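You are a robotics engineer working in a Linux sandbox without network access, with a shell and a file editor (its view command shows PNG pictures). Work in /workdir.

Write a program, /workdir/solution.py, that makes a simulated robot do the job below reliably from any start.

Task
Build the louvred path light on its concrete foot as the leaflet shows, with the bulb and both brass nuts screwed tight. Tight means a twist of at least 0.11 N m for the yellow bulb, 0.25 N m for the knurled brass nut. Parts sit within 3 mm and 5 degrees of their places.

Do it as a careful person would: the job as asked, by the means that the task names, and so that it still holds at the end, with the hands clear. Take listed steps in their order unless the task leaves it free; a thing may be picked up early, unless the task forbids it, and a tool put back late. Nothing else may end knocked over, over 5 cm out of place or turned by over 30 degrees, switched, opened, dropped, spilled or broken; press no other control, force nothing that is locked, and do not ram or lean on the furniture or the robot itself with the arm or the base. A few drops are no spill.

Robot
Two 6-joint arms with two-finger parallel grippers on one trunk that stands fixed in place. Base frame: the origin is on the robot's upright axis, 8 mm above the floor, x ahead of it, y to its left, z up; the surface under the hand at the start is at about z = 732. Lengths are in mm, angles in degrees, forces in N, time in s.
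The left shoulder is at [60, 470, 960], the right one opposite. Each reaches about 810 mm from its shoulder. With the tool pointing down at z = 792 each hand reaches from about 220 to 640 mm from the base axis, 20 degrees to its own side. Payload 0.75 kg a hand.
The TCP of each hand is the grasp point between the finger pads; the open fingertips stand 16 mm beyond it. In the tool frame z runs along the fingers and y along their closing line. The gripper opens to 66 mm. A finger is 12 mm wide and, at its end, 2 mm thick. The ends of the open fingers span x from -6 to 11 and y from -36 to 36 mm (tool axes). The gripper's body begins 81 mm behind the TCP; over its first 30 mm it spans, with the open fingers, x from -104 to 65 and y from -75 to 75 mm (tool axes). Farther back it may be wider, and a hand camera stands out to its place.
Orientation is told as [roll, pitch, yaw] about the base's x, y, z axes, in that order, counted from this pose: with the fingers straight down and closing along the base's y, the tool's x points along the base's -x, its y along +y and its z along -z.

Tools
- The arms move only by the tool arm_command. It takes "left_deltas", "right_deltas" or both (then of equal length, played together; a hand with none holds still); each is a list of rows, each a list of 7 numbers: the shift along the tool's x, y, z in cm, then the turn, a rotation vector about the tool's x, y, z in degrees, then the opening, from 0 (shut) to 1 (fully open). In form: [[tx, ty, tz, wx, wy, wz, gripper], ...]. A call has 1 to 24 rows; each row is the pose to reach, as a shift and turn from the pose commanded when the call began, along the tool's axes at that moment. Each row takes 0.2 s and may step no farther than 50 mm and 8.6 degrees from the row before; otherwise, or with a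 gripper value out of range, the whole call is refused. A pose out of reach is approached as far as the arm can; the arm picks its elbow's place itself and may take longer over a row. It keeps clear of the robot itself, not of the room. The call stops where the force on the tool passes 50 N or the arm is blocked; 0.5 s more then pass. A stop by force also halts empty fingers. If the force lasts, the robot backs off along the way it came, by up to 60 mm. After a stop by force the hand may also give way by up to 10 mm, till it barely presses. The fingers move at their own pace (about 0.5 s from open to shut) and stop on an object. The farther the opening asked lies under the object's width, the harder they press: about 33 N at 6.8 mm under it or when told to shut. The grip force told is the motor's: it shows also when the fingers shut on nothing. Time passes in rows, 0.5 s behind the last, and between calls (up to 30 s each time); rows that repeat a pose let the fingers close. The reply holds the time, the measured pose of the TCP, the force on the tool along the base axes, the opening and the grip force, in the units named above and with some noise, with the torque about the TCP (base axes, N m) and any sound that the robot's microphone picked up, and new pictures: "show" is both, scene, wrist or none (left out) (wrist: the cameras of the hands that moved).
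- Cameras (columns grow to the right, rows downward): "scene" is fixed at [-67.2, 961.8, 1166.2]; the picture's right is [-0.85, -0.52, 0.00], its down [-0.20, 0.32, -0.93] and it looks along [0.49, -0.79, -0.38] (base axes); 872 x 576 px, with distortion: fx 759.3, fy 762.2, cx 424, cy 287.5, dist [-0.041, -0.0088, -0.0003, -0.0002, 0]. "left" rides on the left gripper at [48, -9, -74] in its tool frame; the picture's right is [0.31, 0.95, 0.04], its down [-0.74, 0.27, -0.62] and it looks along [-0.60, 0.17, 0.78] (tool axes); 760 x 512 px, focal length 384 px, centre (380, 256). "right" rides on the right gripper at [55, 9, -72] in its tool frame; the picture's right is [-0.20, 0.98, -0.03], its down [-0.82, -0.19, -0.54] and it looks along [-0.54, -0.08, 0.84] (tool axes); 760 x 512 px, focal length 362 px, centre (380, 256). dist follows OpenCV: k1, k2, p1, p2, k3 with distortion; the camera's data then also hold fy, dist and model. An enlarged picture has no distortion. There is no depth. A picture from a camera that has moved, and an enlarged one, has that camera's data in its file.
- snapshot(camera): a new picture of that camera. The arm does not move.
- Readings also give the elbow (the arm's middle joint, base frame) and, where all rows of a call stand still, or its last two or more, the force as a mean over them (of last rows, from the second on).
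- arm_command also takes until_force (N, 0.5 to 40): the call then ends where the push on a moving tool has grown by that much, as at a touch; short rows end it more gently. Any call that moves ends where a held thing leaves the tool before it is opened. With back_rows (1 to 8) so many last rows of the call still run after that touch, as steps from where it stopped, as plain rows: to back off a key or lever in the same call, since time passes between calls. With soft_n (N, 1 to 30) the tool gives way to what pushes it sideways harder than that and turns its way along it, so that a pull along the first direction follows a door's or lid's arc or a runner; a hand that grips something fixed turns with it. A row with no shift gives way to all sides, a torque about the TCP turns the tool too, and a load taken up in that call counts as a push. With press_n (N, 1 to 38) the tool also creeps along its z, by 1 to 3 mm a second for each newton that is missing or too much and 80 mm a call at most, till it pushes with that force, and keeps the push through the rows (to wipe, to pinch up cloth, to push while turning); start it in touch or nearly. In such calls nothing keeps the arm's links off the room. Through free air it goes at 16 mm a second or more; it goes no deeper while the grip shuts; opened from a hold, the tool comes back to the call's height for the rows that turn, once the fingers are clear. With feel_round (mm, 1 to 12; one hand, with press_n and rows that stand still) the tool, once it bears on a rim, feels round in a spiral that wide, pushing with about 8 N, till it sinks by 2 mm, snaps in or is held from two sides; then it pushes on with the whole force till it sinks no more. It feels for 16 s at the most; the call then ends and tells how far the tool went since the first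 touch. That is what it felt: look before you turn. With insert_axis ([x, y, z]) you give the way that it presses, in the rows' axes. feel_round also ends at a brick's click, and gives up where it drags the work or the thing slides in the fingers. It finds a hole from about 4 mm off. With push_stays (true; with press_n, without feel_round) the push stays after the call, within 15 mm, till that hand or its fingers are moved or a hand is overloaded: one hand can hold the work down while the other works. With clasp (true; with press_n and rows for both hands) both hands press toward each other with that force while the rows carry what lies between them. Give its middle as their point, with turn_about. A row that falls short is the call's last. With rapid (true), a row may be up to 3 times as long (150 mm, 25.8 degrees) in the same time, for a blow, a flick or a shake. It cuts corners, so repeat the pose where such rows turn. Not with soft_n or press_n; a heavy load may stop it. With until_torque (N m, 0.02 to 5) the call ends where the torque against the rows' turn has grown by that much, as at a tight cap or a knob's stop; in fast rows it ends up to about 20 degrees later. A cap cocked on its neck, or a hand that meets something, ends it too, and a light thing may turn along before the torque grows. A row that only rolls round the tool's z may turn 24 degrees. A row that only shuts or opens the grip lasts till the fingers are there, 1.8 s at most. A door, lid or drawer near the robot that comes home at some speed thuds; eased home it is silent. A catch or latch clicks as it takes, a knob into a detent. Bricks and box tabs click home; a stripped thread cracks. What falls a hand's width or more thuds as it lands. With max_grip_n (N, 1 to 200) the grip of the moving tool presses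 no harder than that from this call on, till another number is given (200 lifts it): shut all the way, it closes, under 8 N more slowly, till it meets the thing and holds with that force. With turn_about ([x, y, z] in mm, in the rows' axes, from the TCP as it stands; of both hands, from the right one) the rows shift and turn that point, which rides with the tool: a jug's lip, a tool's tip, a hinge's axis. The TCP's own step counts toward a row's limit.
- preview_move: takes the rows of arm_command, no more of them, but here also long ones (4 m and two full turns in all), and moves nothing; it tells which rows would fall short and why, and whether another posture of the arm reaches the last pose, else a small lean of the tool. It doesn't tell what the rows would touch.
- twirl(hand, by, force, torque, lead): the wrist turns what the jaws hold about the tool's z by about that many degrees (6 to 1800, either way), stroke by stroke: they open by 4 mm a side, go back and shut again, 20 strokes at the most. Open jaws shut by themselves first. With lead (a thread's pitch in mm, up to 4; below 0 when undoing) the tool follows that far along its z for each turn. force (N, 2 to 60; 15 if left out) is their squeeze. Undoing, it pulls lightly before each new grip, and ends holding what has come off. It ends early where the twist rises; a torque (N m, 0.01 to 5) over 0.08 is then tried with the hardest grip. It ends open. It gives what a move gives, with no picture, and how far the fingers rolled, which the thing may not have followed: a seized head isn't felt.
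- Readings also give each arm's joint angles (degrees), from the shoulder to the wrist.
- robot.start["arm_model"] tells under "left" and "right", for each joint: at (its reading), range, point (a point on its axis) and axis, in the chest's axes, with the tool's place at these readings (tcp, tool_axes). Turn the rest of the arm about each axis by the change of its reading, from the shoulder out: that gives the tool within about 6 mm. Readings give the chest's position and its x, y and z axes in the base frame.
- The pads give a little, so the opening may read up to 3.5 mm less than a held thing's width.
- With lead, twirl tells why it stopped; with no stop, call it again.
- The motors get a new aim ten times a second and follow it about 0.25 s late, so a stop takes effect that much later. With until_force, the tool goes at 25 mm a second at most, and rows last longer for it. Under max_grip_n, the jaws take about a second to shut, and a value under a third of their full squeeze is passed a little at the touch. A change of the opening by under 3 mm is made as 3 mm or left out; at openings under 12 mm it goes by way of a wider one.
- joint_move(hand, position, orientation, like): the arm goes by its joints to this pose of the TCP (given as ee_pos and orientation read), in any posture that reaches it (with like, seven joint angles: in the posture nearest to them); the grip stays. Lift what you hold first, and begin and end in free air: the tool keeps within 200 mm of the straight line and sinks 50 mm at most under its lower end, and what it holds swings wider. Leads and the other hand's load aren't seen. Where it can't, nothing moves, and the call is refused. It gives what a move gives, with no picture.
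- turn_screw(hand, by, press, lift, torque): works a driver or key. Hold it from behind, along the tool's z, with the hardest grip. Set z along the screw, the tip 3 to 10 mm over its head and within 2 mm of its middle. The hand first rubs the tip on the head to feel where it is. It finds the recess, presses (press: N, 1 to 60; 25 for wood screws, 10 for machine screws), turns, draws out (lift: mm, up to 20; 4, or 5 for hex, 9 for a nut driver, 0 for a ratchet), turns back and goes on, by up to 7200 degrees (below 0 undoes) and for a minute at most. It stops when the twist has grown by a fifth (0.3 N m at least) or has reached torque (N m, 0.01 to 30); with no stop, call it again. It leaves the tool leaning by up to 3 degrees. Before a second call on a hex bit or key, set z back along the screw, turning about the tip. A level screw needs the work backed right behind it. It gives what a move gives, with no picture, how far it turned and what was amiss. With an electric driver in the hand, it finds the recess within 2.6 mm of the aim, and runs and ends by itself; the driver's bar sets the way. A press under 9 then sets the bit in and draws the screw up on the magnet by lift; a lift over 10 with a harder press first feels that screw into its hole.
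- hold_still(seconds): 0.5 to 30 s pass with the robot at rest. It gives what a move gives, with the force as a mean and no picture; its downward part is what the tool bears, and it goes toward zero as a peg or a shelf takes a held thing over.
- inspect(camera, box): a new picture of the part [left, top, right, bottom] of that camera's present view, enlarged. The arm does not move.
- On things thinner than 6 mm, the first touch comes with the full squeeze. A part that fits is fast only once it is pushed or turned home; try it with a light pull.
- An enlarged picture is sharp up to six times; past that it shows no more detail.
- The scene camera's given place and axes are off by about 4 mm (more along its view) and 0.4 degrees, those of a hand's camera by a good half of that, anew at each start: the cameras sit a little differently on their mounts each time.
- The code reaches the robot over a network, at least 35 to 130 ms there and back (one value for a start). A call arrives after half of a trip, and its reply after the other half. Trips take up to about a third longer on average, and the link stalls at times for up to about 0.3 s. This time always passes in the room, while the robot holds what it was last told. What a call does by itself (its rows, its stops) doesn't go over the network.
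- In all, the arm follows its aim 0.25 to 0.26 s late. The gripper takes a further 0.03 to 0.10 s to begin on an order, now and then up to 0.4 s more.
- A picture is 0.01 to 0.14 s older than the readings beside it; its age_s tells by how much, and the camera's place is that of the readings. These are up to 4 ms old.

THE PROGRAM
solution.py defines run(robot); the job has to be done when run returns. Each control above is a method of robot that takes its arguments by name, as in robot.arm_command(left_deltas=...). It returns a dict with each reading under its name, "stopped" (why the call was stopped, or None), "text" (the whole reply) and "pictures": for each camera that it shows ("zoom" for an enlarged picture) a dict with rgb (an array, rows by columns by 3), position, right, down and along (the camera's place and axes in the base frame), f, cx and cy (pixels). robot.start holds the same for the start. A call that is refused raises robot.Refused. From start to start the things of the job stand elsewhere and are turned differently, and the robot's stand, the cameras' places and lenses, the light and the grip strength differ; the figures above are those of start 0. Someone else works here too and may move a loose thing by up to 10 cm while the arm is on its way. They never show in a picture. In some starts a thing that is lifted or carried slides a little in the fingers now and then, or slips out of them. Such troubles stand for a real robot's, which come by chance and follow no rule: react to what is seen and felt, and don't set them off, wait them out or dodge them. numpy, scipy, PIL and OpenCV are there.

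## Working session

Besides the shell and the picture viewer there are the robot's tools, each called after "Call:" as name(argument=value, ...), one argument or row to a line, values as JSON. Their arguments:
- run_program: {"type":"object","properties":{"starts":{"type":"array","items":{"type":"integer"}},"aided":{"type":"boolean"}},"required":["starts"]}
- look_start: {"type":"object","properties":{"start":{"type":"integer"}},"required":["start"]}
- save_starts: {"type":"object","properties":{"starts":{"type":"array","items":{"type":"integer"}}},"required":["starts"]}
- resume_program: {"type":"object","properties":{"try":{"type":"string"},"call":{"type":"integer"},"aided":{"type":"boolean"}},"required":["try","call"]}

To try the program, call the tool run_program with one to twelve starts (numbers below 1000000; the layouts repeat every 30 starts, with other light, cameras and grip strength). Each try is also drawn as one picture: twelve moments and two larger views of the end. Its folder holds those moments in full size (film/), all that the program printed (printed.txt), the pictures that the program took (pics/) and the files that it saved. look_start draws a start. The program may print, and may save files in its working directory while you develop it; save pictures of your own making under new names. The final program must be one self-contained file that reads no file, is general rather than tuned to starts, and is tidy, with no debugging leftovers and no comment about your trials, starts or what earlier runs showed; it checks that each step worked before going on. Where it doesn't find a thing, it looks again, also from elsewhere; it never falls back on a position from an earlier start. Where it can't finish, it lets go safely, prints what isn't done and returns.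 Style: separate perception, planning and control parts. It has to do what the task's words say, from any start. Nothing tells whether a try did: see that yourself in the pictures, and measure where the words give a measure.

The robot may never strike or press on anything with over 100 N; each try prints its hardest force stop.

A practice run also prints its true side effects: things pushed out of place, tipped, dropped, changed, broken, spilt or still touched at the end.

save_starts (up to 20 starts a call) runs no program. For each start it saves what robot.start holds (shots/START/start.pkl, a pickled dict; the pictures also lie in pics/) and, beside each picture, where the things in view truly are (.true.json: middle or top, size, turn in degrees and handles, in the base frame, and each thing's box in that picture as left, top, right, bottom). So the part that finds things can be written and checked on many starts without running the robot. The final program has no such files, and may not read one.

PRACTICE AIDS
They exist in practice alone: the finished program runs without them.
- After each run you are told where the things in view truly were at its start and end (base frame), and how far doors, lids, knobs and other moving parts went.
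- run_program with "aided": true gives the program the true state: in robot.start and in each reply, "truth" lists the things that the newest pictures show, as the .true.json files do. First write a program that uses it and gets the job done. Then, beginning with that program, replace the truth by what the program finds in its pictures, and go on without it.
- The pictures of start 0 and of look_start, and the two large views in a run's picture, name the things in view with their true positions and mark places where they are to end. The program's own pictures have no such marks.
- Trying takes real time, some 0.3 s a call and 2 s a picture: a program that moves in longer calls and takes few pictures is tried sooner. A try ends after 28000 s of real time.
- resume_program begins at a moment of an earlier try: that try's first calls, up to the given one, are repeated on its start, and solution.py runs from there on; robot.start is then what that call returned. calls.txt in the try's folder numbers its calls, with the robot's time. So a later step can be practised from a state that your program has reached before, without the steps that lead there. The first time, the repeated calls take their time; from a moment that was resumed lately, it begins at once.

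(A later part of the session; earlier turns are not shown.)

View /workdir/runs/002_start0/pics/002_zoom.png

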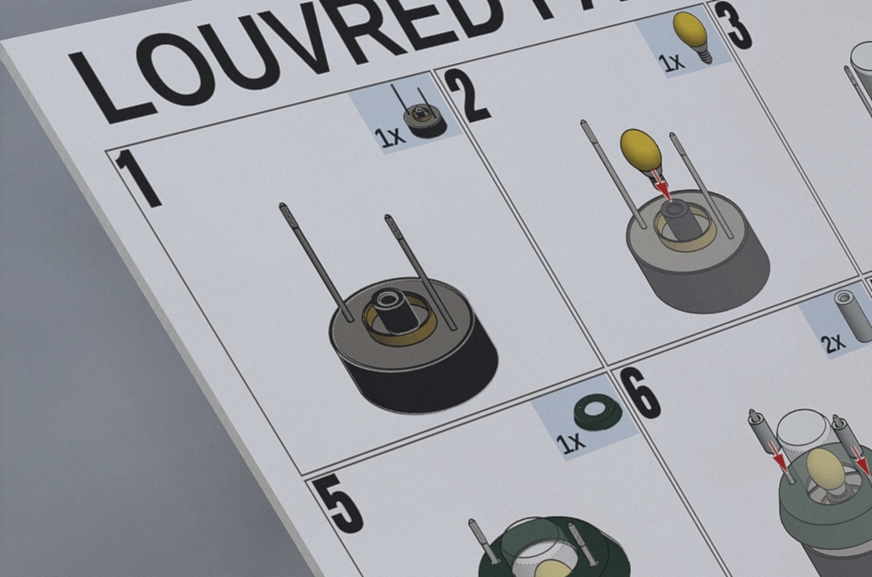

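View /workdir/runs/002_start0/pics/003_zoom.png

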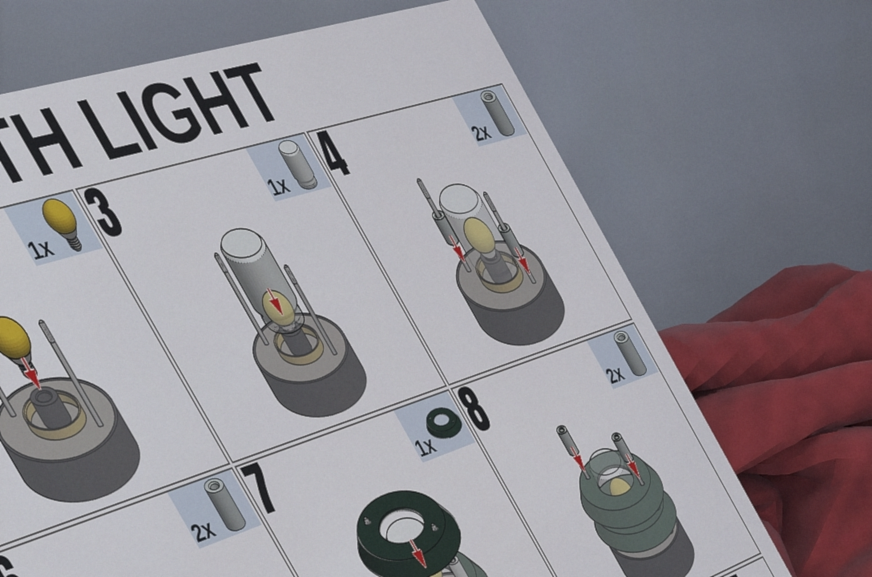

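View /workdir/runs/002_start0/pics/004_zoom.png

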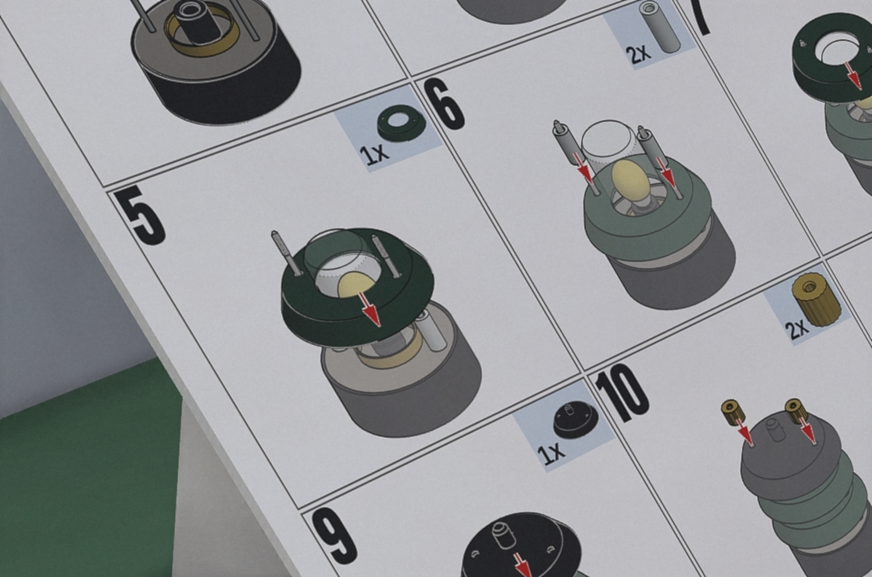

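View /workdir/runs/002_start0/pics/009_zoom.png

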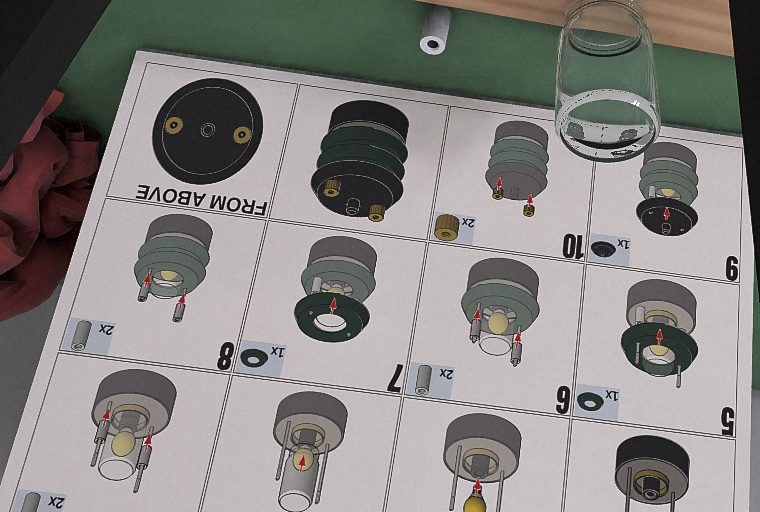

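View /workdir/runs/002_start0/pics/007_zoom.png

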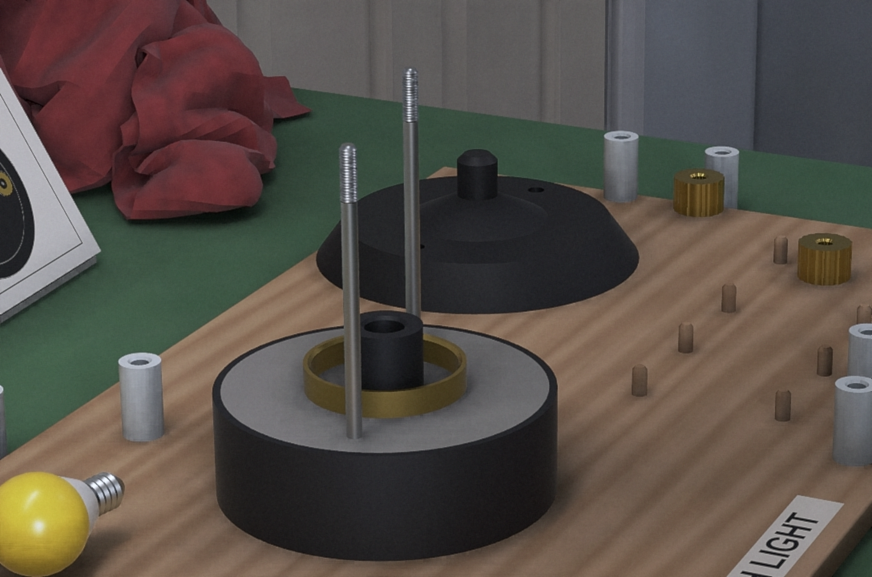

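View /workdir/runs/002_start0/pics/008_zoom.png

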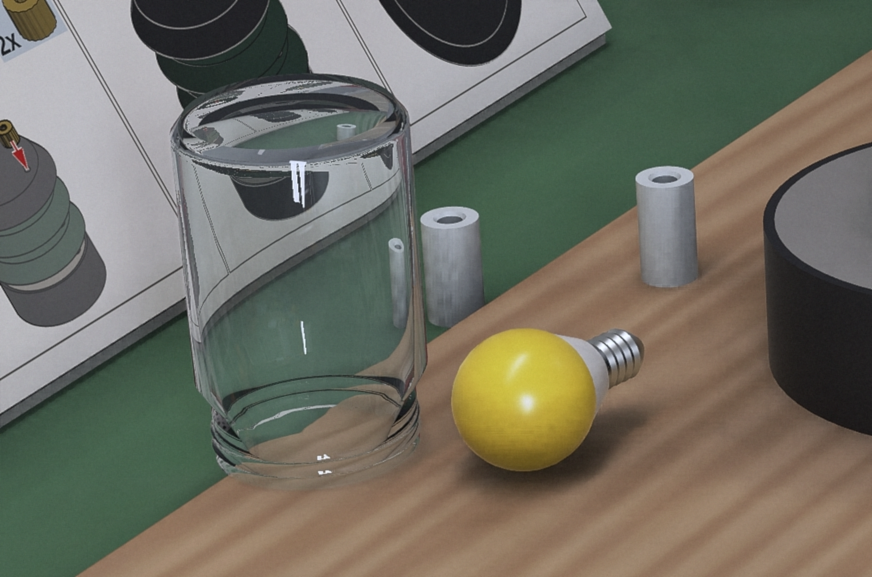

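View /workdir/runs/002_start0/pics/012_zoom.png

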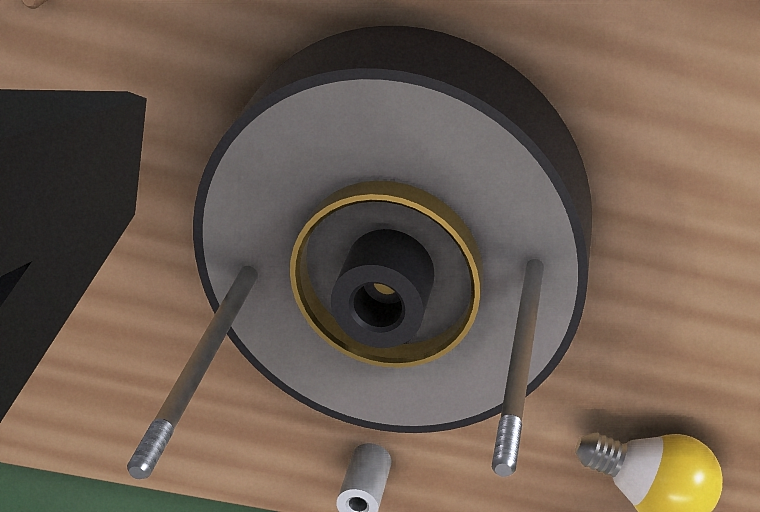

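```bash
cd /workdir; mkdir -p dev; cat > dev/sheet.py <<'EOF'
import pickle, numpy as np, json, cv2
from PIL import Image
for cam in ['scene','left','right']:
  for k in range(0,20,4 if cam=='scene' else 4):
    ims=[]
    for s in range(k,k+4):
        d=pickle.load(open(f'shots/{s}/start.pkl','rb'))
        im=np.array(d['pictures'][cam]['rgb']).copy()
        cv2.putText(im,str(s),(10,30),0,1,(255,0,0),2)
        ims.append(im)
    Image.fromarray(np.vstack([np.hstack(ims[:2]),np.hstack(ims[2:])])).save(f'dev/sheet_{cam}_{k}.png')
for s in range(20):
    T={}
    for cam in ['scene','left','right']:
        for t in json.load(open(f'shots/{s}/pics/000_{cam}.true.json'))['things']:
            T[(t['name'],tuple(t['centre']))]=t
    d=pickle.load(open(f'shots/{s}/start.pkl','rb'))
    print('start',s,len(T), d['left_ee_pos'],d['right_ee_pos'], d['pictures']['scene']['position'], d['pictures']['scene']['f'])
    for k in sorted(T):
        t=T[k]; print('   ',t['name'].split()[-1],[int(v) for v in t['centre']],[int(v) for v in t['size']],int(t['yaw']),t['tilt'], end=';')
    print()
EOF
python3 dev/sheet.py
```

```text
start 0 15 [345.5, 236.0, 1017.5] [348.3, -61.3, 967.9] [ -67.2  961.8 1166.2] 759.3
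    hood [566, 0, 766] [135, 135, 45] -92 0;    foot [466, 209, 812] [117, 117, 137] -68 0;    ring [298, 431, 752] [129, 129, 17] -2 0;    ring [500, 567, 749] [129, 129, 17] -6 7;    nut [433, -56, 751] [22, 20, 15] 138 0;    nut [518, -101, 751] [22, 20, 15] -166 0;    board [455, 213, 744] [655, 290, 23] -82 0;    jar [572, 343, 787] [54, 53, 86] 89 0;    tube [341, 102, 758] [15, 15, 28] -134 0;    tube [360, 54, 758] [15, 15, 28] 115 0;    tube [524, -131, 747] [15, 15, 28] -49 0;    tube [555, -96, 758] [15, 15, 28] 148 0;    tube [566, 219, 758] [15, 15, 28] -27 0;    tube [613, 250, 747] [15, 15, 28] 73 0;    bulb [522, 313, 761] [34, 34, 54] -98 90;
start 1 15 [394.0, 389.3, 1045.7] [352.4, -25.1, 973.7] [ 495.4 -616.3 1293.4] 656.9
    hood [593, 5, 772] [140, 140, 47] -18 0;    foot [520, 225, 820] [122, 122, 143] -86 0;    ring [346, 454, 757] [134, 134, 18] -66 0;    ring [545, 486, 757] [134, 134, 18] -27 0;    nut [386, 103, 756] [22, 21, 16] 163 0;    nut [488, -57, 756] [22, 21, 16] 96 0;    board [500, 203, 749] [681, 302, 24] -82 0;    jar [585, 323, 793] [56, 55, 90] 17 0;    tube [350, 280, 763] [16, 16, 29] 147 0;    tube [420, -149, 763] [16, 16, 29] -47 0;    tube [436, -97, 763] [16, 16, 29] -39 0;    tube [541, 130, 763] [16, 16, 29] -154 0;    tube [578, -115, 763] [16, 16, 29] 126 0;    tube [658, 154, 763] [16, 16, 29] -37 0;    bulb [415, 327, 766] [35, 35, 56] 122 90;
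start 2 15 [337.1, 109.7, 1027.2] [372.9, -187.8, 1009.7] [ 101.7 -708.8 1146.6] 751.8
    hood [595, -155, 773] [136, 136, 45] -151 0;    foot [502, 60, 820] [118, 118, 139] -102 0;    ring [435, 358, 759] [131, 131, 17] 67 0;    ring [645, 325, 759] [131, 131, 17] -160 0;    nut [347, 59, 747] [22, 21, 15] 18 0;    nut [429, -184, 758] [22, 21, 15] 158 0;    board [509, 75, 751] [662, 293, 24] -96 0;    jar [640, 126, 794] [55, 54, 87] -70 0;    tube [351, -116, 765] [15, 15, 28] -111 0;    tube [366, -46, 765] [15, 15, 28] 7 0;    tube [402, -204, 765] [15, 15, 28] -14 0;    tube [427, -51, 765] [15, 15, 28] 12 0;    tube [522, -291, 746] [15, 15, 28] 173 90;    tube [626, 26, 765] [15, 15, 28] 39 0;    bulb [486, 189, 768] [34, 34, 55] 12 90;
start 3 15 [269.6, 107.3, 1082.0] [278.4, -79.6, 1064.4] [ 167.9 -733.3 1275.6] 631.1
    hood [492, -191, 777] [134, 134, 44] 133 0;    foot [473, 41, 823] [116, 116, 136] -109 0;    ring [404, 366, 759] [128, 128, 17] -51 6;    ring [666, 307, 759] [128, 128, 17] 80 6;    nut [284, -102, 751] [21, 20, 15] 155 0;    nut [373, -234, 762] [21, 20, 15] -112 0;    board [469, 19, 755] [649, 287, 23] -100 0;    jar [388, 185, 798] [54, 52, 85] -16 0;    tube [255, -257, 751] [15, 15, 28] -97 90;    tube [327, 163, 758] [15, 15, 28] -154 0;    tube [343, -33, 769] [15, 15, 28] -83 0;    tube [359, 106, 769] [15, 15, 28] -44 0;    tube [435, -324, 758] [15, 15, 28] -7 0;    tube [593, 36, 769] [15, 15, 28] 124 0;    bulb [345, 13, 772] [33, 33, 54] 77 90;
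start 4 16 [382.6, 310.4, 1000.7] [345.5, -73.5, 970.0] [ 320.7 -620.5 1245.8] 704.9
    hood [510, 74, 768] [140, 140, 47] 123 0;    foot [415, 195, 816] [122, 122, 143] -91 0;    ring [242, 489, 753] [135, 135, 18] -148 0;    ring [492, 487, 753] [135, 135, 18] -50 10;    nut [419, -99, 752] [22, 21, 16] -51 0;    nut [508, -95, 752] [22, 21, 16] 87 0;    board [402, 200, 745] [682, 302, 24] -77 0;    leaflet [774, 320, 865] [420, 193, 265] -72 0;    jar [246, 323, 789] [57, 55, 90] -116 0;    tube [235, 199, 747] [16, 16, 29] -164 0;    tube [267, 30, 740] [16, 16, 29] -68 90;    tube [306, 18, 759] [16, 16, 29] 7 0;    tube [309, -115, 747] [16, 16, 29] -136 0;    tube [370, -133, 759] [16, 16, 29] -71 0;    tube [439, -159, 747] [16, 16, 29] -52 0;    bulb [622, 391, 748] [35, 35, 57] -122 78;
start 5 15 [335.1, 250.6, 1083.2] [331.5, -123.1, 1009.4] [ 232.3 -991.2 1195.5] 737.0
    hood [571, 2, 774] [140, 140, 47] 171 0;    foot [489, 163, 822] [122, 122, 143] -77 0;    ring [336, 432, 760] [134, 134, 18] 135 0;    ring [577, 495, 757] [134, 134, 18] -129 8;    nut [483, -135, 759] [22, 21, 16] 109 0;    nut [640, -84, 759] [22, 21, 16] 22 0;    board [492, 174, 751] [681, 302, 24] -81 0;    jar [576, 294, 796] [56, 55, 90] 45 0;    tube [374, -125, 754] [16, 16, 29] 52 0;    tube [378, -15, 765] [16, 16, 29] 35 0;    tube [464, 28, 765] [16, 16, 29] 112 0;    tube [473, 311, 765] [16, 16, 29] -8 0;    tube [553, -110, 765] [16, 16, 29] 108 0;    tube [657, 192, 746] [16, 16, 29] 97 90;    bulb [341, 282, 768] [35, 35, 56] 4 90;
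start 6 15 [349.7, 229.7, 1029.0] [348.7, -63.0, 1030.8] [ 140.8 1040.1 1235. ] 749.6
    hood [518, 63, 784] [140, 140, 47] 103 0;    foot [438, 216, 832] [122, 122, 143] -61 0;    ring [291, 450, 769] [134, 134, 18] -126 0;    ring [518, 498, 767] [134, 134, 18] -90 8;    nut [320, -164, 757] [22, 21, 16] 39 0;    nut [426, -100, 768] [22, 21, 16] 22 0;    board [406, 210, 761] [681, 302, 24] -79 0;    jar [526, 283, 805] [56, 55, 89] -4 0;    tube [262, 227, 775] [16, 16, 29] 12 0;    tube [272, -6, 756] [16, 16, 29] -84 90;    tube [298, 121, 775] [16, 16, 29] 92 0;    tube [323, -63, 775] [16, 16, 29] -73 0;    tube [378, -34, 775] [16, 16, 29] -157 0;    tube [546, 192, 775] [16, 16, 29] 136 0;    bulb [280, 272, 789] [35, 35, 56] 23 0;
start 7 15 [413.1, 283.6, 1047.0] [347.9, -65.3, 1012.7] [  285.5 -1022.9  1339. ] 751.8
    hood [643, -101, 767] [141, 141, 47] 52 0;    foot [541, 142, 815] [122, 122, 144] -85 0;    ring [359, 410, 752] [135, 135, 18] -47 0;    ring [571, 437, 752] [135, 135, 18] -133 0;    nut [385, -43, 744] [23, 21, 16] -50 34;    nut [530, -117, 751] [23, 21, 16] 34 0;    board [522, 149, 744] [686, 304, 24] -81 0;    jar [399, 71, 789] [57, 55, 90] -133 0;    tube [349, 177, 739] [16, 16, 29] -74 90;    tube [390, 258, 758] [16, 16, 29] -56 0;    tube [414, -91, 758] [16, 16, 29] 147 0;    tube [462, -56, 758] [16, 16, 29] -174 0;    tube [470, -125, 758] [16, 16, 29] 1 0;    tube [633, 122, 758] [16, 16, 29] -29 0;    bulb [390, 137, 758] [35, 35, 57] 13 71;
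start 8 15 [338.9, 102.4, 973.1] [351.1, -227.4, 1028.5] [ 258.1  902.1 1287.9] 703.5
    hood [490, -104, 769] [140, 140, 47] -96 0;    foot [450, 107, 817] [121, 121, 142] -97 0;    ring [322, 325, 754] [134, 134, 17] -16 0;    ring [580, 385, 751] [134, 134, 17] -131 7;    nut [325, -271, 742] [22, 21, 16] 28 0;    nut [421, -178, 753] [22, 21, 16] 99 0;    board [427, 89, 746] [679, 301, 24] -87 0;    jar [568, 237, 790] [56, 55, 89] 146 0;    tube [295, 89, 760] [16, 16, 29] -80 0;    tube [324, -209, 760] [16, 16, 29] 159 0;    tube [326, -138, 760] [16, 16, 29] 129 0;    tube [348, -73, 760] [16, 16, 29] 145 0;    tube [546, 9, 760] [16, 16, 29] -34 0;    tube [563, 46, 760] [16, 16, 29] -69 0;    bulb [558, 103, 760] [35, 35, 56] 137 71;
start 9 15 [330.9, 255.6, 1033.6] [285.3, -50.9, 1061.7] [-404.1 -679.2 1438.6] 766.9
    hood [560, 9, 767] [137, 137, 46] -126 0;    foot [417, 245, 814] [119, 119, 139] -71 0;    ring [263, 440, 753] [131, 131, 17] 88 0;    ring [527, 444, 753] [131, 131, 17] 170 0;    nut [261, 166, 740] [22, 21, 15] -164 0;    nut [399, -24, 752] [22, 21, 15] 135 0;    board [417, 233, 745] [664, 294, 24] -82 0;    jar [410, 367, 788] [55, 54, 87] 104 0;    tube [277, 55, 747] [15, 15, 28] 90 0;    tube [367, 60, 758] [15, 15, 28] 3 0;    tube [369, -136, 740] [15, 15, 28] 1 90;    tube [443, -121, 747] [15, 15, 28] 136 0;    tube [544, 272, 758] [15, 15, 28] 78 0;    tube [547, 153, 758] [15, 15, 28] -43 0;    bulb [288, 247, 761] [34, 34, 55] 113 90;
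start 10 15 [387.4, 157.2, 969.9] [271.7, -101.7, 1072.5] [-176.5 -425.3 1288.7] 744.3
    hood [566, -3, 766] [133, 133, 44] 13 0;    foot [481, 217, 812] [116, 116, 136] -105 0;    ring [337, 533, 748] [128, 128, 17] -161 6;    ring [603, 438, 752] [128, 128, 17] 98 0;    nut [435, -91, 751] [21, 20, 15] 159 0;    nut [541, -115, 751] [21, 20, 15] -148 0;    board [470, 200, 744] [648, 287, 23] -88 0;    jar [491, 336, 787] [54, 52, 85] 59 0;    tube [312, -56, 747] [15, 15, 28] 35 0;    tube [346, -139, 747] [15, 15, 28] -163 0;    tube [371, -16, 758] [15, 15, 28] -87 0;    tube [395, -32, 758] [15, 15, 28] -146 0;    tube [404, 0, 758] [15, 15, 28] -61 0;    tube [568, 302, 758] [15, 15, 28] -20 0;    bulb [323, 317, 761] [33, 33, 54] -166 90;
start 11 16 [370.4, 194.2, 1005.3] [277.3, -84.7, 1062.5] [ 263.1 -996.2 1417.2] 744.3
    hood [565, 44, 766] [142, 142, 47] 85 0;    foot [460, 209, 815] [124, 124, 145] -81 0;    ring [285, 485, 751] [136, 136, 18] 98 0;    ring [520, 499, 751] [136, 136, 18] 119 0;    nut [405, -61, 750] [23, 22, 16] 47 0;    nut [528, -59, 750] [23, 22, 16] 75 0;    board [431, 220, 743] [692, 306, 25] -85 0;    leaflet [780, 261, 863] [420, 193, 265] -80 0;    jar [571, 299, 788] [57, 56, 91] -175 0;    tube [297, -143, 745] [16, 16, 30] 17 0;    tube [373, -95, 757] [16, 16, 30] 19 0;    tube [427, -99, 757] [16, 16, 30] -73 0;    tube [466, 320, 757] [16, 16, 30] -146 0;    tube [505, -108, 757] [16, 16, 30] -67 0;    tube [543, 217, 757] [16, 16, 30] 90 0;    bulb [385, 120, 757] [36, 36, 57] 149 71;
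start 12 15 [374.2, 276.6, 1071.4] [353.7, -8.5, 975.8] [ 432.2 1400.3 1130.4] 759.3
    hood [512, -84, 773] [135, 135, 45] 103 0;    foot [599, 106, 817] [117, 117, 137] 78 10;    ring [326, 466, 759] [129, 129, 17] -97 2;    ring [547, 387, 759] [129, 129, 17] 18 0;    nut [315, 129, 758] [22, 21, 15] -17 0;    nut [384, -74, 758] [22, 21, 15] -41 0;    board [436, 181, 751] [656, 290, 23] -88 0;    jar [476, 231, 793] [54, 53, 86] 97 0;    tube [270, -18, 753] [15, 15, 28] 144 0;    tube [272, -97, 753] [15, 15, 28] -17 0;    tube [369, 297, 764] [15, 15, 28] 13 0;    tube [418, -42, 764] [15, 15, 28] -93 0;    tube [444, 124, 764] [15, 15, 28] -81 0;    tube [500, 143, 764] [15, 15, 28] -36 0;    bulb [300, 183, 767] [34, 34, 54] 100 90;
start 13 15 [356.0, 220.6, 1036.3] [350.4, -47.7, 998.5] [  27.1  935.2 1221. ] 690.2
    hood [522, -4, 772] [138, 138, 46] -76 0;    foot [472, 186, 820] [120, 120, 141] -70 0;    ring [364, 421, 758] [133, 133, 17] 77 0;    ring [571, 471, 758] [133, 133, 17] 78 0;    nut [316, -161, 748] [22, 21, 15] 176 90;    nut [386, -70, 757] [22, 21, 15] -11 0;    board [435, 203, 750] [673, 298, 24] -88 0;    jar [684, 176, 766] [56, 54, 88] 90 90;    tube [293, 200, 764] [15, 15, 29] -74 0;    tube [305, 1, 764] [15, 15, 29] -81 0;    tube [341, -28, 764] [15, 15, 29] -98 0;    tube [482, -119, 764] [15, 15, 29] 0 0;    tube [548, 330, 764] [15, 15, 29] -145 0;    tube [597, 269, 745] [15, 15, 29] 92 90;    bulb [354, 73, 767] [35, 35, 56] 179 90;
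start 14 14 [397.2, 210.6, 1004.8] [277.3, -84.6, 1061.9] [-299.1 -311.1 1186.5] 747.4
    hood [516, -143, 777] [134, 134, 45] -1 0;    foot [459, 124, 823] [116, 116, 136] -82 0;    ring [382, 368, 763] [128, 128, 17] -134 0;    ring [601, 368, 763] [128, 128, 17] -108 0;    nut [373, -139, 762] [21, 20, 15] 147 0;    nut [443, -2, 762] [21, 20, 15] -27 0;    board [448, 121, 755] [649, 287, 23] -98 0;    jar [595, 188, 798] [54, 52, 85] 71 0;    tube [271, -212, 758] [15, 15, 28] 48 0;    tube [332, -3, 769] [15, 15, 28] 27 0;    tube [358, -100, 769] [15, 15, 28] -140 0;    tube [553, 59, 769] [15, 15, 28] -81 0;    tube [611, 140, 758] [15, 15, 28] 6 0;    bulb [393, 276, 772] [33, 33, 54] 16 90;
start 15 16 [410.4, 561.7, 973.4] [331.9, -417.2, 1074.5] [-312.7 -442.3 1325.9] 706.5
    holder [610, 526, 771] [52, 52, 45] -133 0;    holder [656, 575, 771] [52, 52, 45] -133 0;    hood [458, -247, 777] [135, 135, 45] -37 0;    foot [438, -48, 823] [117, 117, 137] -85 0;    ring [373, 246, 763] [129, 129, 17] 125 0;    ring [586, 274, 761] [129, 129, 17] 131 9;    nut [290, -193, 762] [21, 20, 15] -92 0;    nut [325, -293, 762] [21, 20, 15] 147 0;    jar [547, 118, 797] [54, 53, 86] -138 0;    tube [234, -306, 768] [15, 15, 28] 106 0;    tube [285, -303, 768] [15, 15, 28] -104 0;    tube [288, -102, 768] [15, 15, 28] -49 0;    tube [335, -228, 768] [15, 15, 28] -37 0;    tube [427, -338, 768] [15, 15, 28] 128 0;    tube [543, -100, 768] [15, 15, 28] 143 0;    bulb [463, 60, 771] [34, 34, 54] 141 90;
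start 16 15 [261.1, 128.2, 1098.4] [336.3, -110.2, 1011.8] [ 316.6 -701.  1080.5] 711.4
    hood [589, 29, 780] [135, 135, 45] 95 0;    foot [532, 203, 826] [117, 117, 137] -89 0;    ring [386, 445, 766] [129, 129, 17] 29 0;    ring [602, 427, 766] [129, 129, 17] 85 0;    nut [539, -79, 765] [22, 20, 15] 74 0;    nut [547, -176, 754] [22, 20, 15] 26 0;    board [517, 179, 758] [656, 290, 23] -81 0;    jar [643, 254, 801] [54, 53, 86] -60 0;    tube [384, 137, 771] [15, 15, 28] -8 0;    tube [412, -32, 771] [15, 15, 28] 4 0;    tube [432, -84, 771] [15, 15, 28] -30 0;    tube [452, -118, 771] [15, 15, 28] 109 0;    tube [631, 179, 771] [15, 15, 28] -175 0;    tube [662, -77, 771] [15, 15, 28] -123 0;    bulb [390, 89, 774] [34, 34, 54] -85 90;
start 17 15 [368.5, 257.9, 1011.7] [288.7, -31.1, 1055.3] [ 422.8 -636.3 1245.6] 712.5
    hood [569, 81, 767] [136, 136, 45] 175 0;    foot [510, 232, 813] [118, 118, 138] -171 0;    ring [295, 441, 752] [130, 130, 17] -19 0;    ring [528, 513, 752] [130, 130, 17] 23 0;    nut [452, -21, 752] [22, 21, 15] 169 0;    nut [481, -71, 752] [22, 21, 15] -151 0;    board [445, 241, 744] [659, 292, 24] -81 0;    jar [369, 99, 787] [55, 53, 87] -115 0;    tube [275, 295, 747] [15, 15, 28] -50 0;    tube [319, -58, 740] [15, 15, 28] -73 90;    tube [371, -101, 758] [15, 15, 28] 48 0;    tube [374, -6, 758] [15, 15, 28] 45 0;    tube [435, 131, 758] [15, 15, 28] -164 0;    tube [592, 327, 747] [15, 15, 28] 69 0;    bulb [332, 328, 771] [34, 34, 55] -3 0;
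start 18 15 [334.7, 116.4, 995.1] [327.9, -133.5, 996.5] [   25.2 -1143.5  1258.9] 744.3
    hood [567, -234, 767] [139, 139, 46] -26 0;    foot [488, 31, 815] [121, 121, 142] -69 0;    ring [378, 294, 753] [134, 134, 17] 147 0;    ring [552, 207, 753] [134, 134, 17] 64 0;    nut [427, -268, 752] [22, 21, 15] -18 0;    nut [486, -63, 752] [22, 21, 15] 152 0;    board [461, 42, 744] [677, 300, 24] -86 0;    jar [355, 57, 788] [56, 55, 89] 66 0;    tube [309, -158, 747] [15, 15, 29] 53 0;    tube [364, -113, 758] [15, 15, 29] 22 0;    tube [560, -102, 758] [15, 15, 29] -142 0;    tube [572, 103, 758] [15, 15, 29] -79 0;    tube [587, -4, 758] [15, 15, 29] -147 0;    tube [607, -79, 758] [15, 15, 29] -83 0;    bulb [323, 153, 762] [35, 35, 56] 162 93;
start 19 15 [354.1, 275.4, 1059.8] [289.3, -21.8, 1039.1] [ 570.2 -997.4 1119.1] 759.3
    hood [631, 50, 783] [139, 139, 46] 91 0;    foot [640, 231, 831] [120, 120, 141] 21 0;    ring [328, 513, 769] [133, 133, 17] -126 0;    ring [565, 555, 765] [133, 133, 17] -8 7;    nut [494, -145, 756] [22, 21, 15] -127 0;    nut [531, -60, 768] [22, 21, 15] -170 0;    board [495, 219, 761] [674, 298, 24] -75 0;    jar [395, 92, 804] [56, 54, 89] 86 0;    tube [315, 341, 775] [15, 15, 29] 114 0;    tube [409, 43, 775] [15, 15, 29] -125 0;    tube [416, 10, 775] [15, 15, 29] -145 0;    tube [437, -106, 775] [15, 15, 29] -133 0;    tube [477, 17, 775] [15, 15, 29] 136 0;    tube [536, 129, 775] [15, 15, 29] 45 0;    bulb [519, 320, 778] [35, 35, 56] 119 90;
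```

View /workdir/dev/sheet_scene_12.png

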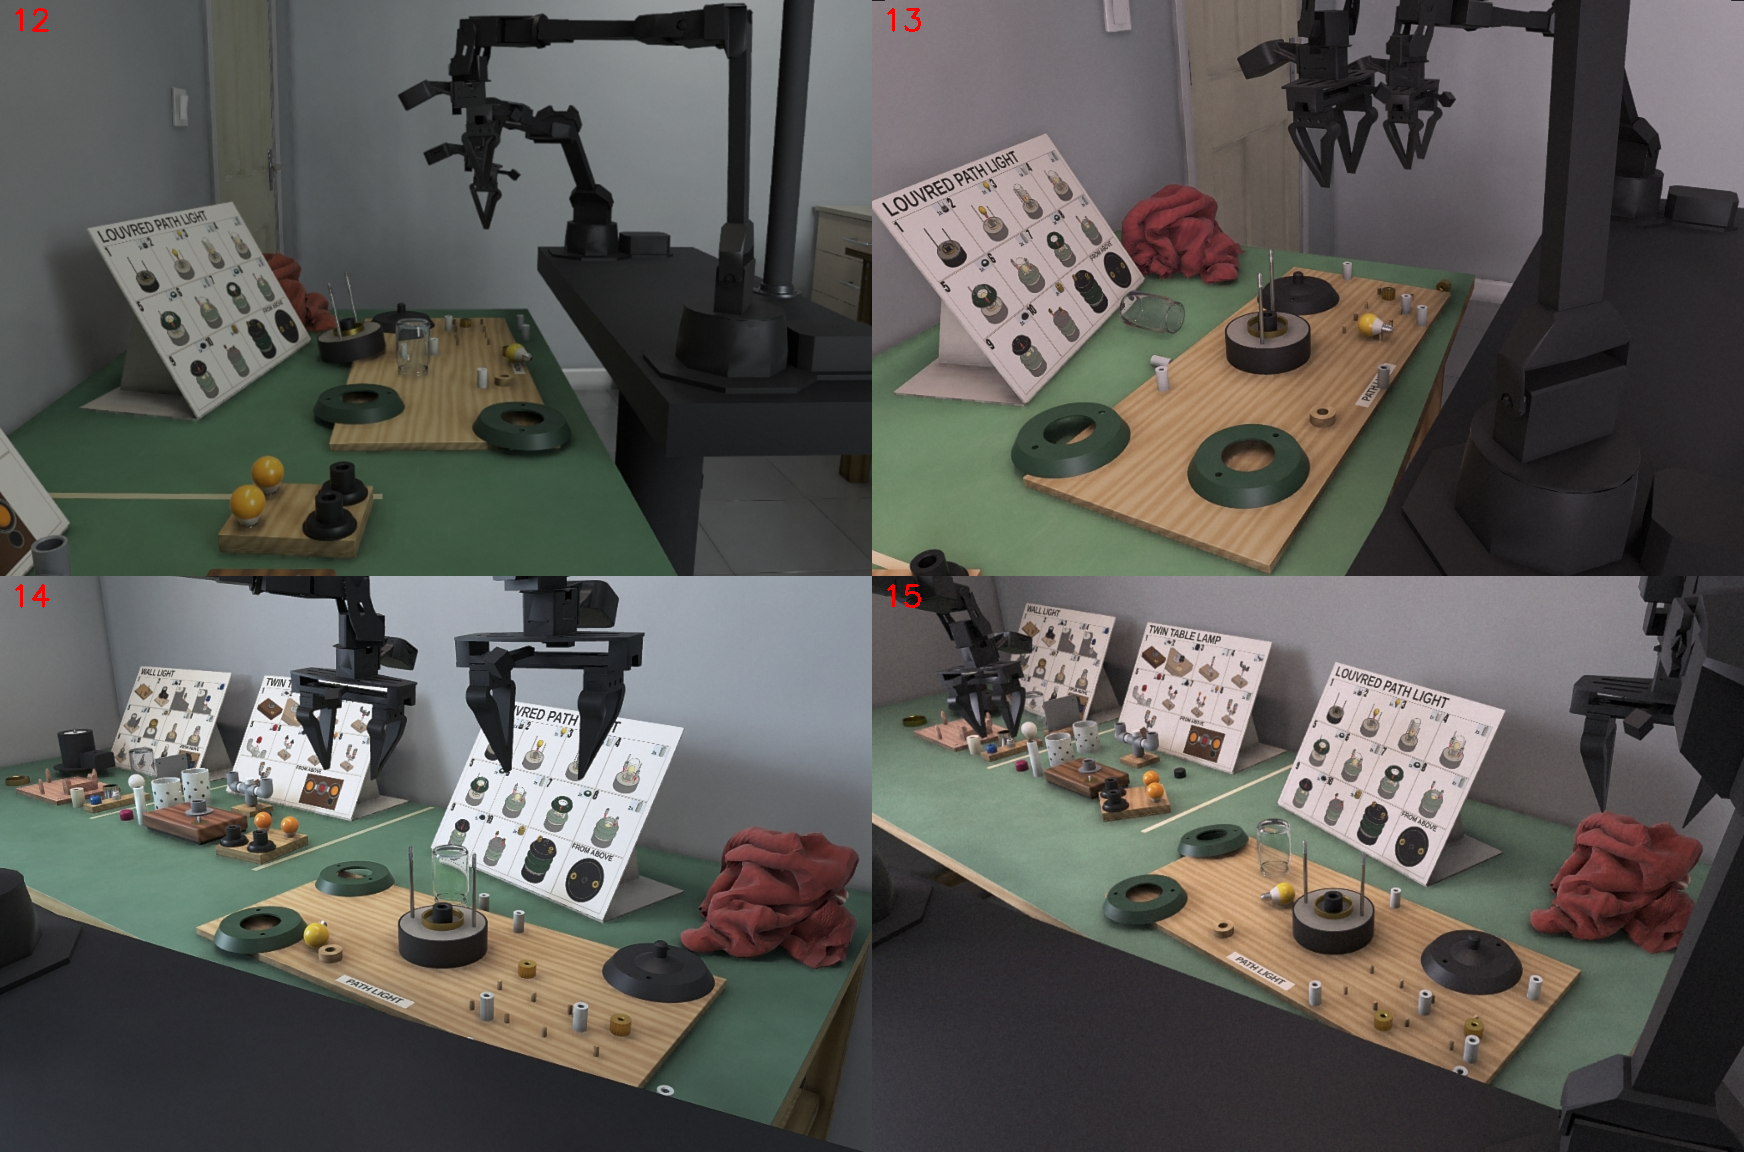

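View /workdir/dev/sheet_scene_4.png

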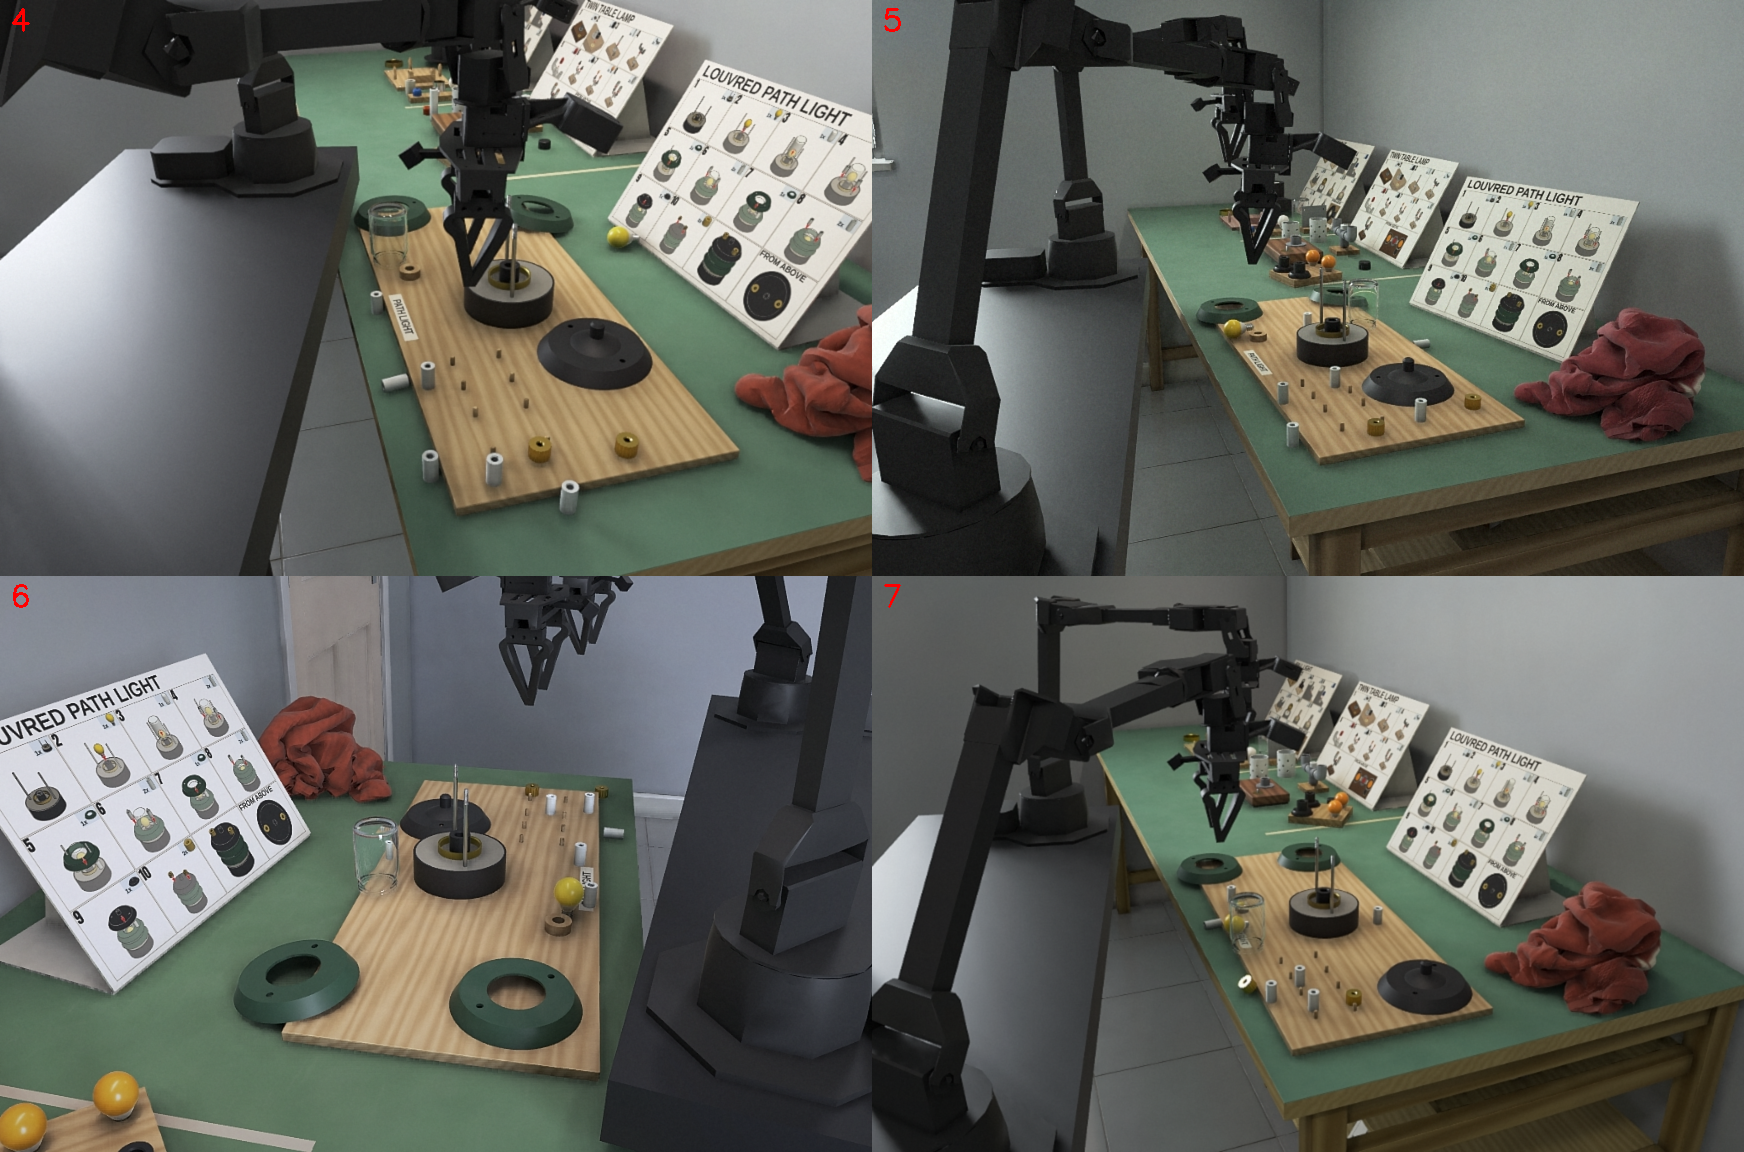

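```bash
cd /workdir; cat > solution.py <<'EOF'
import numpy as np, pickle, time, os
from scipy.spatial.transform import Rotation as Rot
R0=np.diag([-1.,1,-1])
def RofO(o): return Rot.from_euler('xyz',o,degrees=True).as_matrix()@R0
def OofR(R): return Rot.from_matrix(R@R0).as_euler('xyz',degrees=True)
def brief(r,h='left'):
    return f"t={r['clock']} p={r[h+'_ee_pos']} o={r[h+'_orientation']} F={r[h+'_contact_force']} T={r[h+'_wrist_torque']} w={r[h+'_width']} q={r[h+'_joint angles']} st={r['stopped']}"
def run(robot):
    print(os.getcwd(), os.cpu_count())
    t0=time.time()
    r=robot.hold_still(seconds=1); print(r['text']); print(list(r.keys()))
    r=robot.arm_command(left_deltas=[[0,0,1,0,0,0,1]]*3); print(r['text']); print(list(r.keys()))
    print('wall',time.time()-t0)
    for ax in range(3):
        for sg in [1]*8+[-1]*12+[1]*4:
            row=[0,0,0,0,0,0,1]; row[ax]=0.1*sg
            r=robot.arm_command(left_deltas=[row]); print(ax,sg,brief(r))
    print('wall',time.time()-t0)
    r=robot.joint_move(hand='left',position=[440,210,950],orientation=[0,0,0]); print(r['text'])
    print('wall',time.time()-t0)
    r=robot.hold_still(seconds=2); print(brief(r))
    r=robot.snapshot(camera='left'); print(r['text'], list(r.keys()))
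    print('wall',time.time()-t0)
    r=robot.arm_command(left_deltas=[[0,0,0,0,0,0,0]],show='wrist'); print(r['text'])
    r=robot.arm_command(left_deltas=[[0,0,0,0,0,0,0.25]],show='wrist'); print(brief(r))
    r=robot.arm_command(left_deltas=[[0,0,0,0,0,0,0.5]],show='wrist'); print(brief(r))
    print('wall',time.time()-t0)
    r=robot.inspect(camera='scene',box=[280,0,520,220])
    r=robot.preview_move(left_deltas=[[-30,0,0,0,0,0,1]]); print(r['text'], list(r.keys()))
    print('wall',time.time()-t0)
    r=robot.hold_still(seconds=20); print(brief(r))
    print('wall',time.time()-t0)
EOF
```

```text
(no output)
```

Call:
run_program(
  starts=[0],
  aided=true,
)

```text
start 0: the program ran to its end; ended at 93 s after 83 calls; force stops 0; side effects: none; picture: runs/003_start0/film.png
truly, at the start (base frame, mm): concrete lamp foot middle [466.0, 209.0, 812.0], turned -68.0 degrees; tinted lamp jar middle [572.0, 343.0, 787.0], turned 89.0 degrees; white spacer tube middle [524.0, -131.0, 747.0], turned -49.0 degrees; white spacer tube middle [566.0, 219.0, 758.0], turned -27.0 degrees; green louvre ring middle [298.0, 431.0, 752.0], turned -2.0 degrees; white spacer tube middle [341.0, 102.0, 758.0], turned -134.0 degrees; white spacer tube middle [360.0, 54.0, 758.0], turned 115.0 degrees; green louvre ring middle [500.0, 567.0, 749.0], turned -6.0 degrees; white spacer tube middle [613.0, 250.0, 747.0], turned 73.0 degrees; white spacer tube middle [555.0, -96.0, 758.0], turned 148.0 degrees; black lamp hood middle [566.0, 0.0, 766.0], turned -92.0 degrees; yellow bulb middle [522.0, 313.0, 761.0], turned -98.0 degrees; knurled brass nut middle [518.0, -101.0, 751.0], turned -166.0 degrees; knurled brass nut middle [433.0, -56.0, 751.0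], turned 138.0 degrees; path light board middle [455.0, 213.0, 744.0], turned -82.0 degrees
truly, at the end (base frame, mm): concrete lamp foot middle [466.0, 209.0, 812.0], turned -68.0 degrees; tinted lamp jar middle [572.0, 343.0, 787.0], turned 89.0 degrees; white spacer tube middle [524.0, -131.0, 747.0], turned -49.0 degrees; white spacer tube middle [566.0, 219.0, 758.0], turned -27.0 degrees; green louvre ring middle [298.0, 431.0, 752.0], turned -2.0 degrees; white spacer tube middle [341.0, 102.0, 758.0], turned -134.0 degrees; white spacer tube middle [360.0, 54.0, 758.0], turned 115.0 degrees; green louvre ring middle [500.0, 567.0, 749.0], turned -6.0 degrees; white spacer tube middle [613.0, 250.0, 747.0], turned 73.0 degrees; white spacer tube middle [555.0, -96.0, 758.0], turned 148.0 degrees; black lamp hood middle [566.0, 0.0, 766.0], turned -92.0 degrees; yellow bulb middle [522.0, 313.0, 761.0], turned -98.0 degrees; knurled brass nut middle [518.0, -101.0, 751.0], turned -166.0 degrees; knurled brass nut middle [433.0, -56.0, 751.0], turned 138.0 degrees; path light board middle [455.0, 213.0, 744.0], turned -82.0 degrees; path light leaflet middle [770.0, 292.0, 865.0], turned -80.0 degrees
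6074
clock: 64.6
left_ee_pos: [434.5, 212.9, 944.8]
left_orientation: [0.9, 1.1, -0.1]
left_contact_force: [-9.0, 5.9, -0.8]
left_wrist_torque: [0.21, 0.21, -0.01]
left_width: 66.0
left_finger_force: 0.0
left_joint angles: [34.6, 22.0, 0.0, 81.7, -0.1, 77.7, 34.5]
left_elbow: [198.0, 375.0, 1215.9]
right_ee_pos: [348.5, -61.0, 967.7]
right_orientation: [-0.7, 0.5, 0.0]
right_contact_force: [4.9, 7.5, 2.5]
right_wrist_torque: [-0.17, 0.19, 0.0]
right_width: 66.0
right_finger_force: 0.2
right_joint angles: [54.8, 30.7, 0.0, 63.2, 0.0, 87.0, 54.7]
right_elbow: [178.1, -303.0, 1188.0]
chest position: [0.0, 0.1, 960.0]
chest axes: [[1.0, 0.0, 0.0], [0.0, 1.0, 0.0], [0.0, 0.0, 1.0]]
wall 38.190635442733765
t=67.2 p=[435.5, 212.1, 944.3] o=[0.9, 1.0, -0.1] F=[-9.6, 5.2, -1.0] T=[0.21, 0.21, 0.0] w=66.0 q=[34.6, 22.2, 0.0, 81.6, -0.1, 77.6, 34.5] st=None
taken ['stopped', 'text', 'taken', 'truth', 'pictures']
wall 40.69188117980957
clock: 68.6
left_ee_pos: [436.7, 211.3, 944.5]
left_orientation: [0.8, 0.8, -0.1]
left_contact_force: [-8.0, 5.1, 0.0]
left_mean force: [-8.45, 5.86, -0.97]
left_wrist_torque: [0.06, 0.22, 0.03]
left_width: 0.0
left_finger_force: 25.3
left_joint angles: [34.5, 22.3, 0.0, 81.2, -0.1, 77.6, 34.5]
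left_elbow: [198.9, 373.9, 1214.9]
right_ee_pos: [348.5, -61.0, 967.7]
right_orientation: [-0.7, 0.5, 0.0]
right_contact_force: [4.9, 7.3, 4.5]
right_mean force: [5.12, 6.61, 3.23]
right_wrist_torque: [-0.17, 0.16, 0.01]
right_width: 66.0
right_finger_force: 0.0
right_joint angles: [54.8, 30.7, 0.0, 63.2, 0.0, 87.0, 54.7]
right_elbow: [178.1, -303.0, 1188.0]
left joints allow a turn about the tool's z of: [210.0, -140.0]
chest position: [0.0, 0.1, 960.0]
chest axes: [[1.0, 0.0, 0.0], [0.0, 1.0, 0.0], [0.0, 0.0, 1.0]]
t=70.5 p=[436.6, 211.3, 944.5] o=[0.8, 0.9, -0.1] F=[-4.2, 3.0, -2.5] T=[-0.18, -0.22, 0.02] w=16.0 q=[34.5, 22.4, 0.0, 81.2, -0.1, 77.6, 34.4] st=None
t=72.0 p=[436.6, 211.3, 944.5] o=[0.8, 0.9, -0.1] F=[-4.8, 4.1, -1.9] T=[-0.2, -0.19, 0.02] w=33.0 q=[34.5, 22.4, 0.0, 81.2, -0.1, 77.6, 34.4] st=None
wall 44.56790781021118
left hand would fall short: row 1 (row 1: the arm is stretched; short by 165.0 mm and 0.0 degrees; no clear posture reaches the last pose from here) ['stopped', 'text', 'left hand would fall short', 'truth', 'pictures']
wall 45.51183199882507
t=92.9 p=[436.6, 211.3, 944.5] o=[0.8, 0.9, -0.1] F=[-4.3, 3.3, -1.1] T=[-0.16, -0.16, 0.02] w=33.0 q=[34.5, 22.4, 0.0, 81.2, -0.1, 77.6, 34.4] st=None
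wall 55.2802414894104
```

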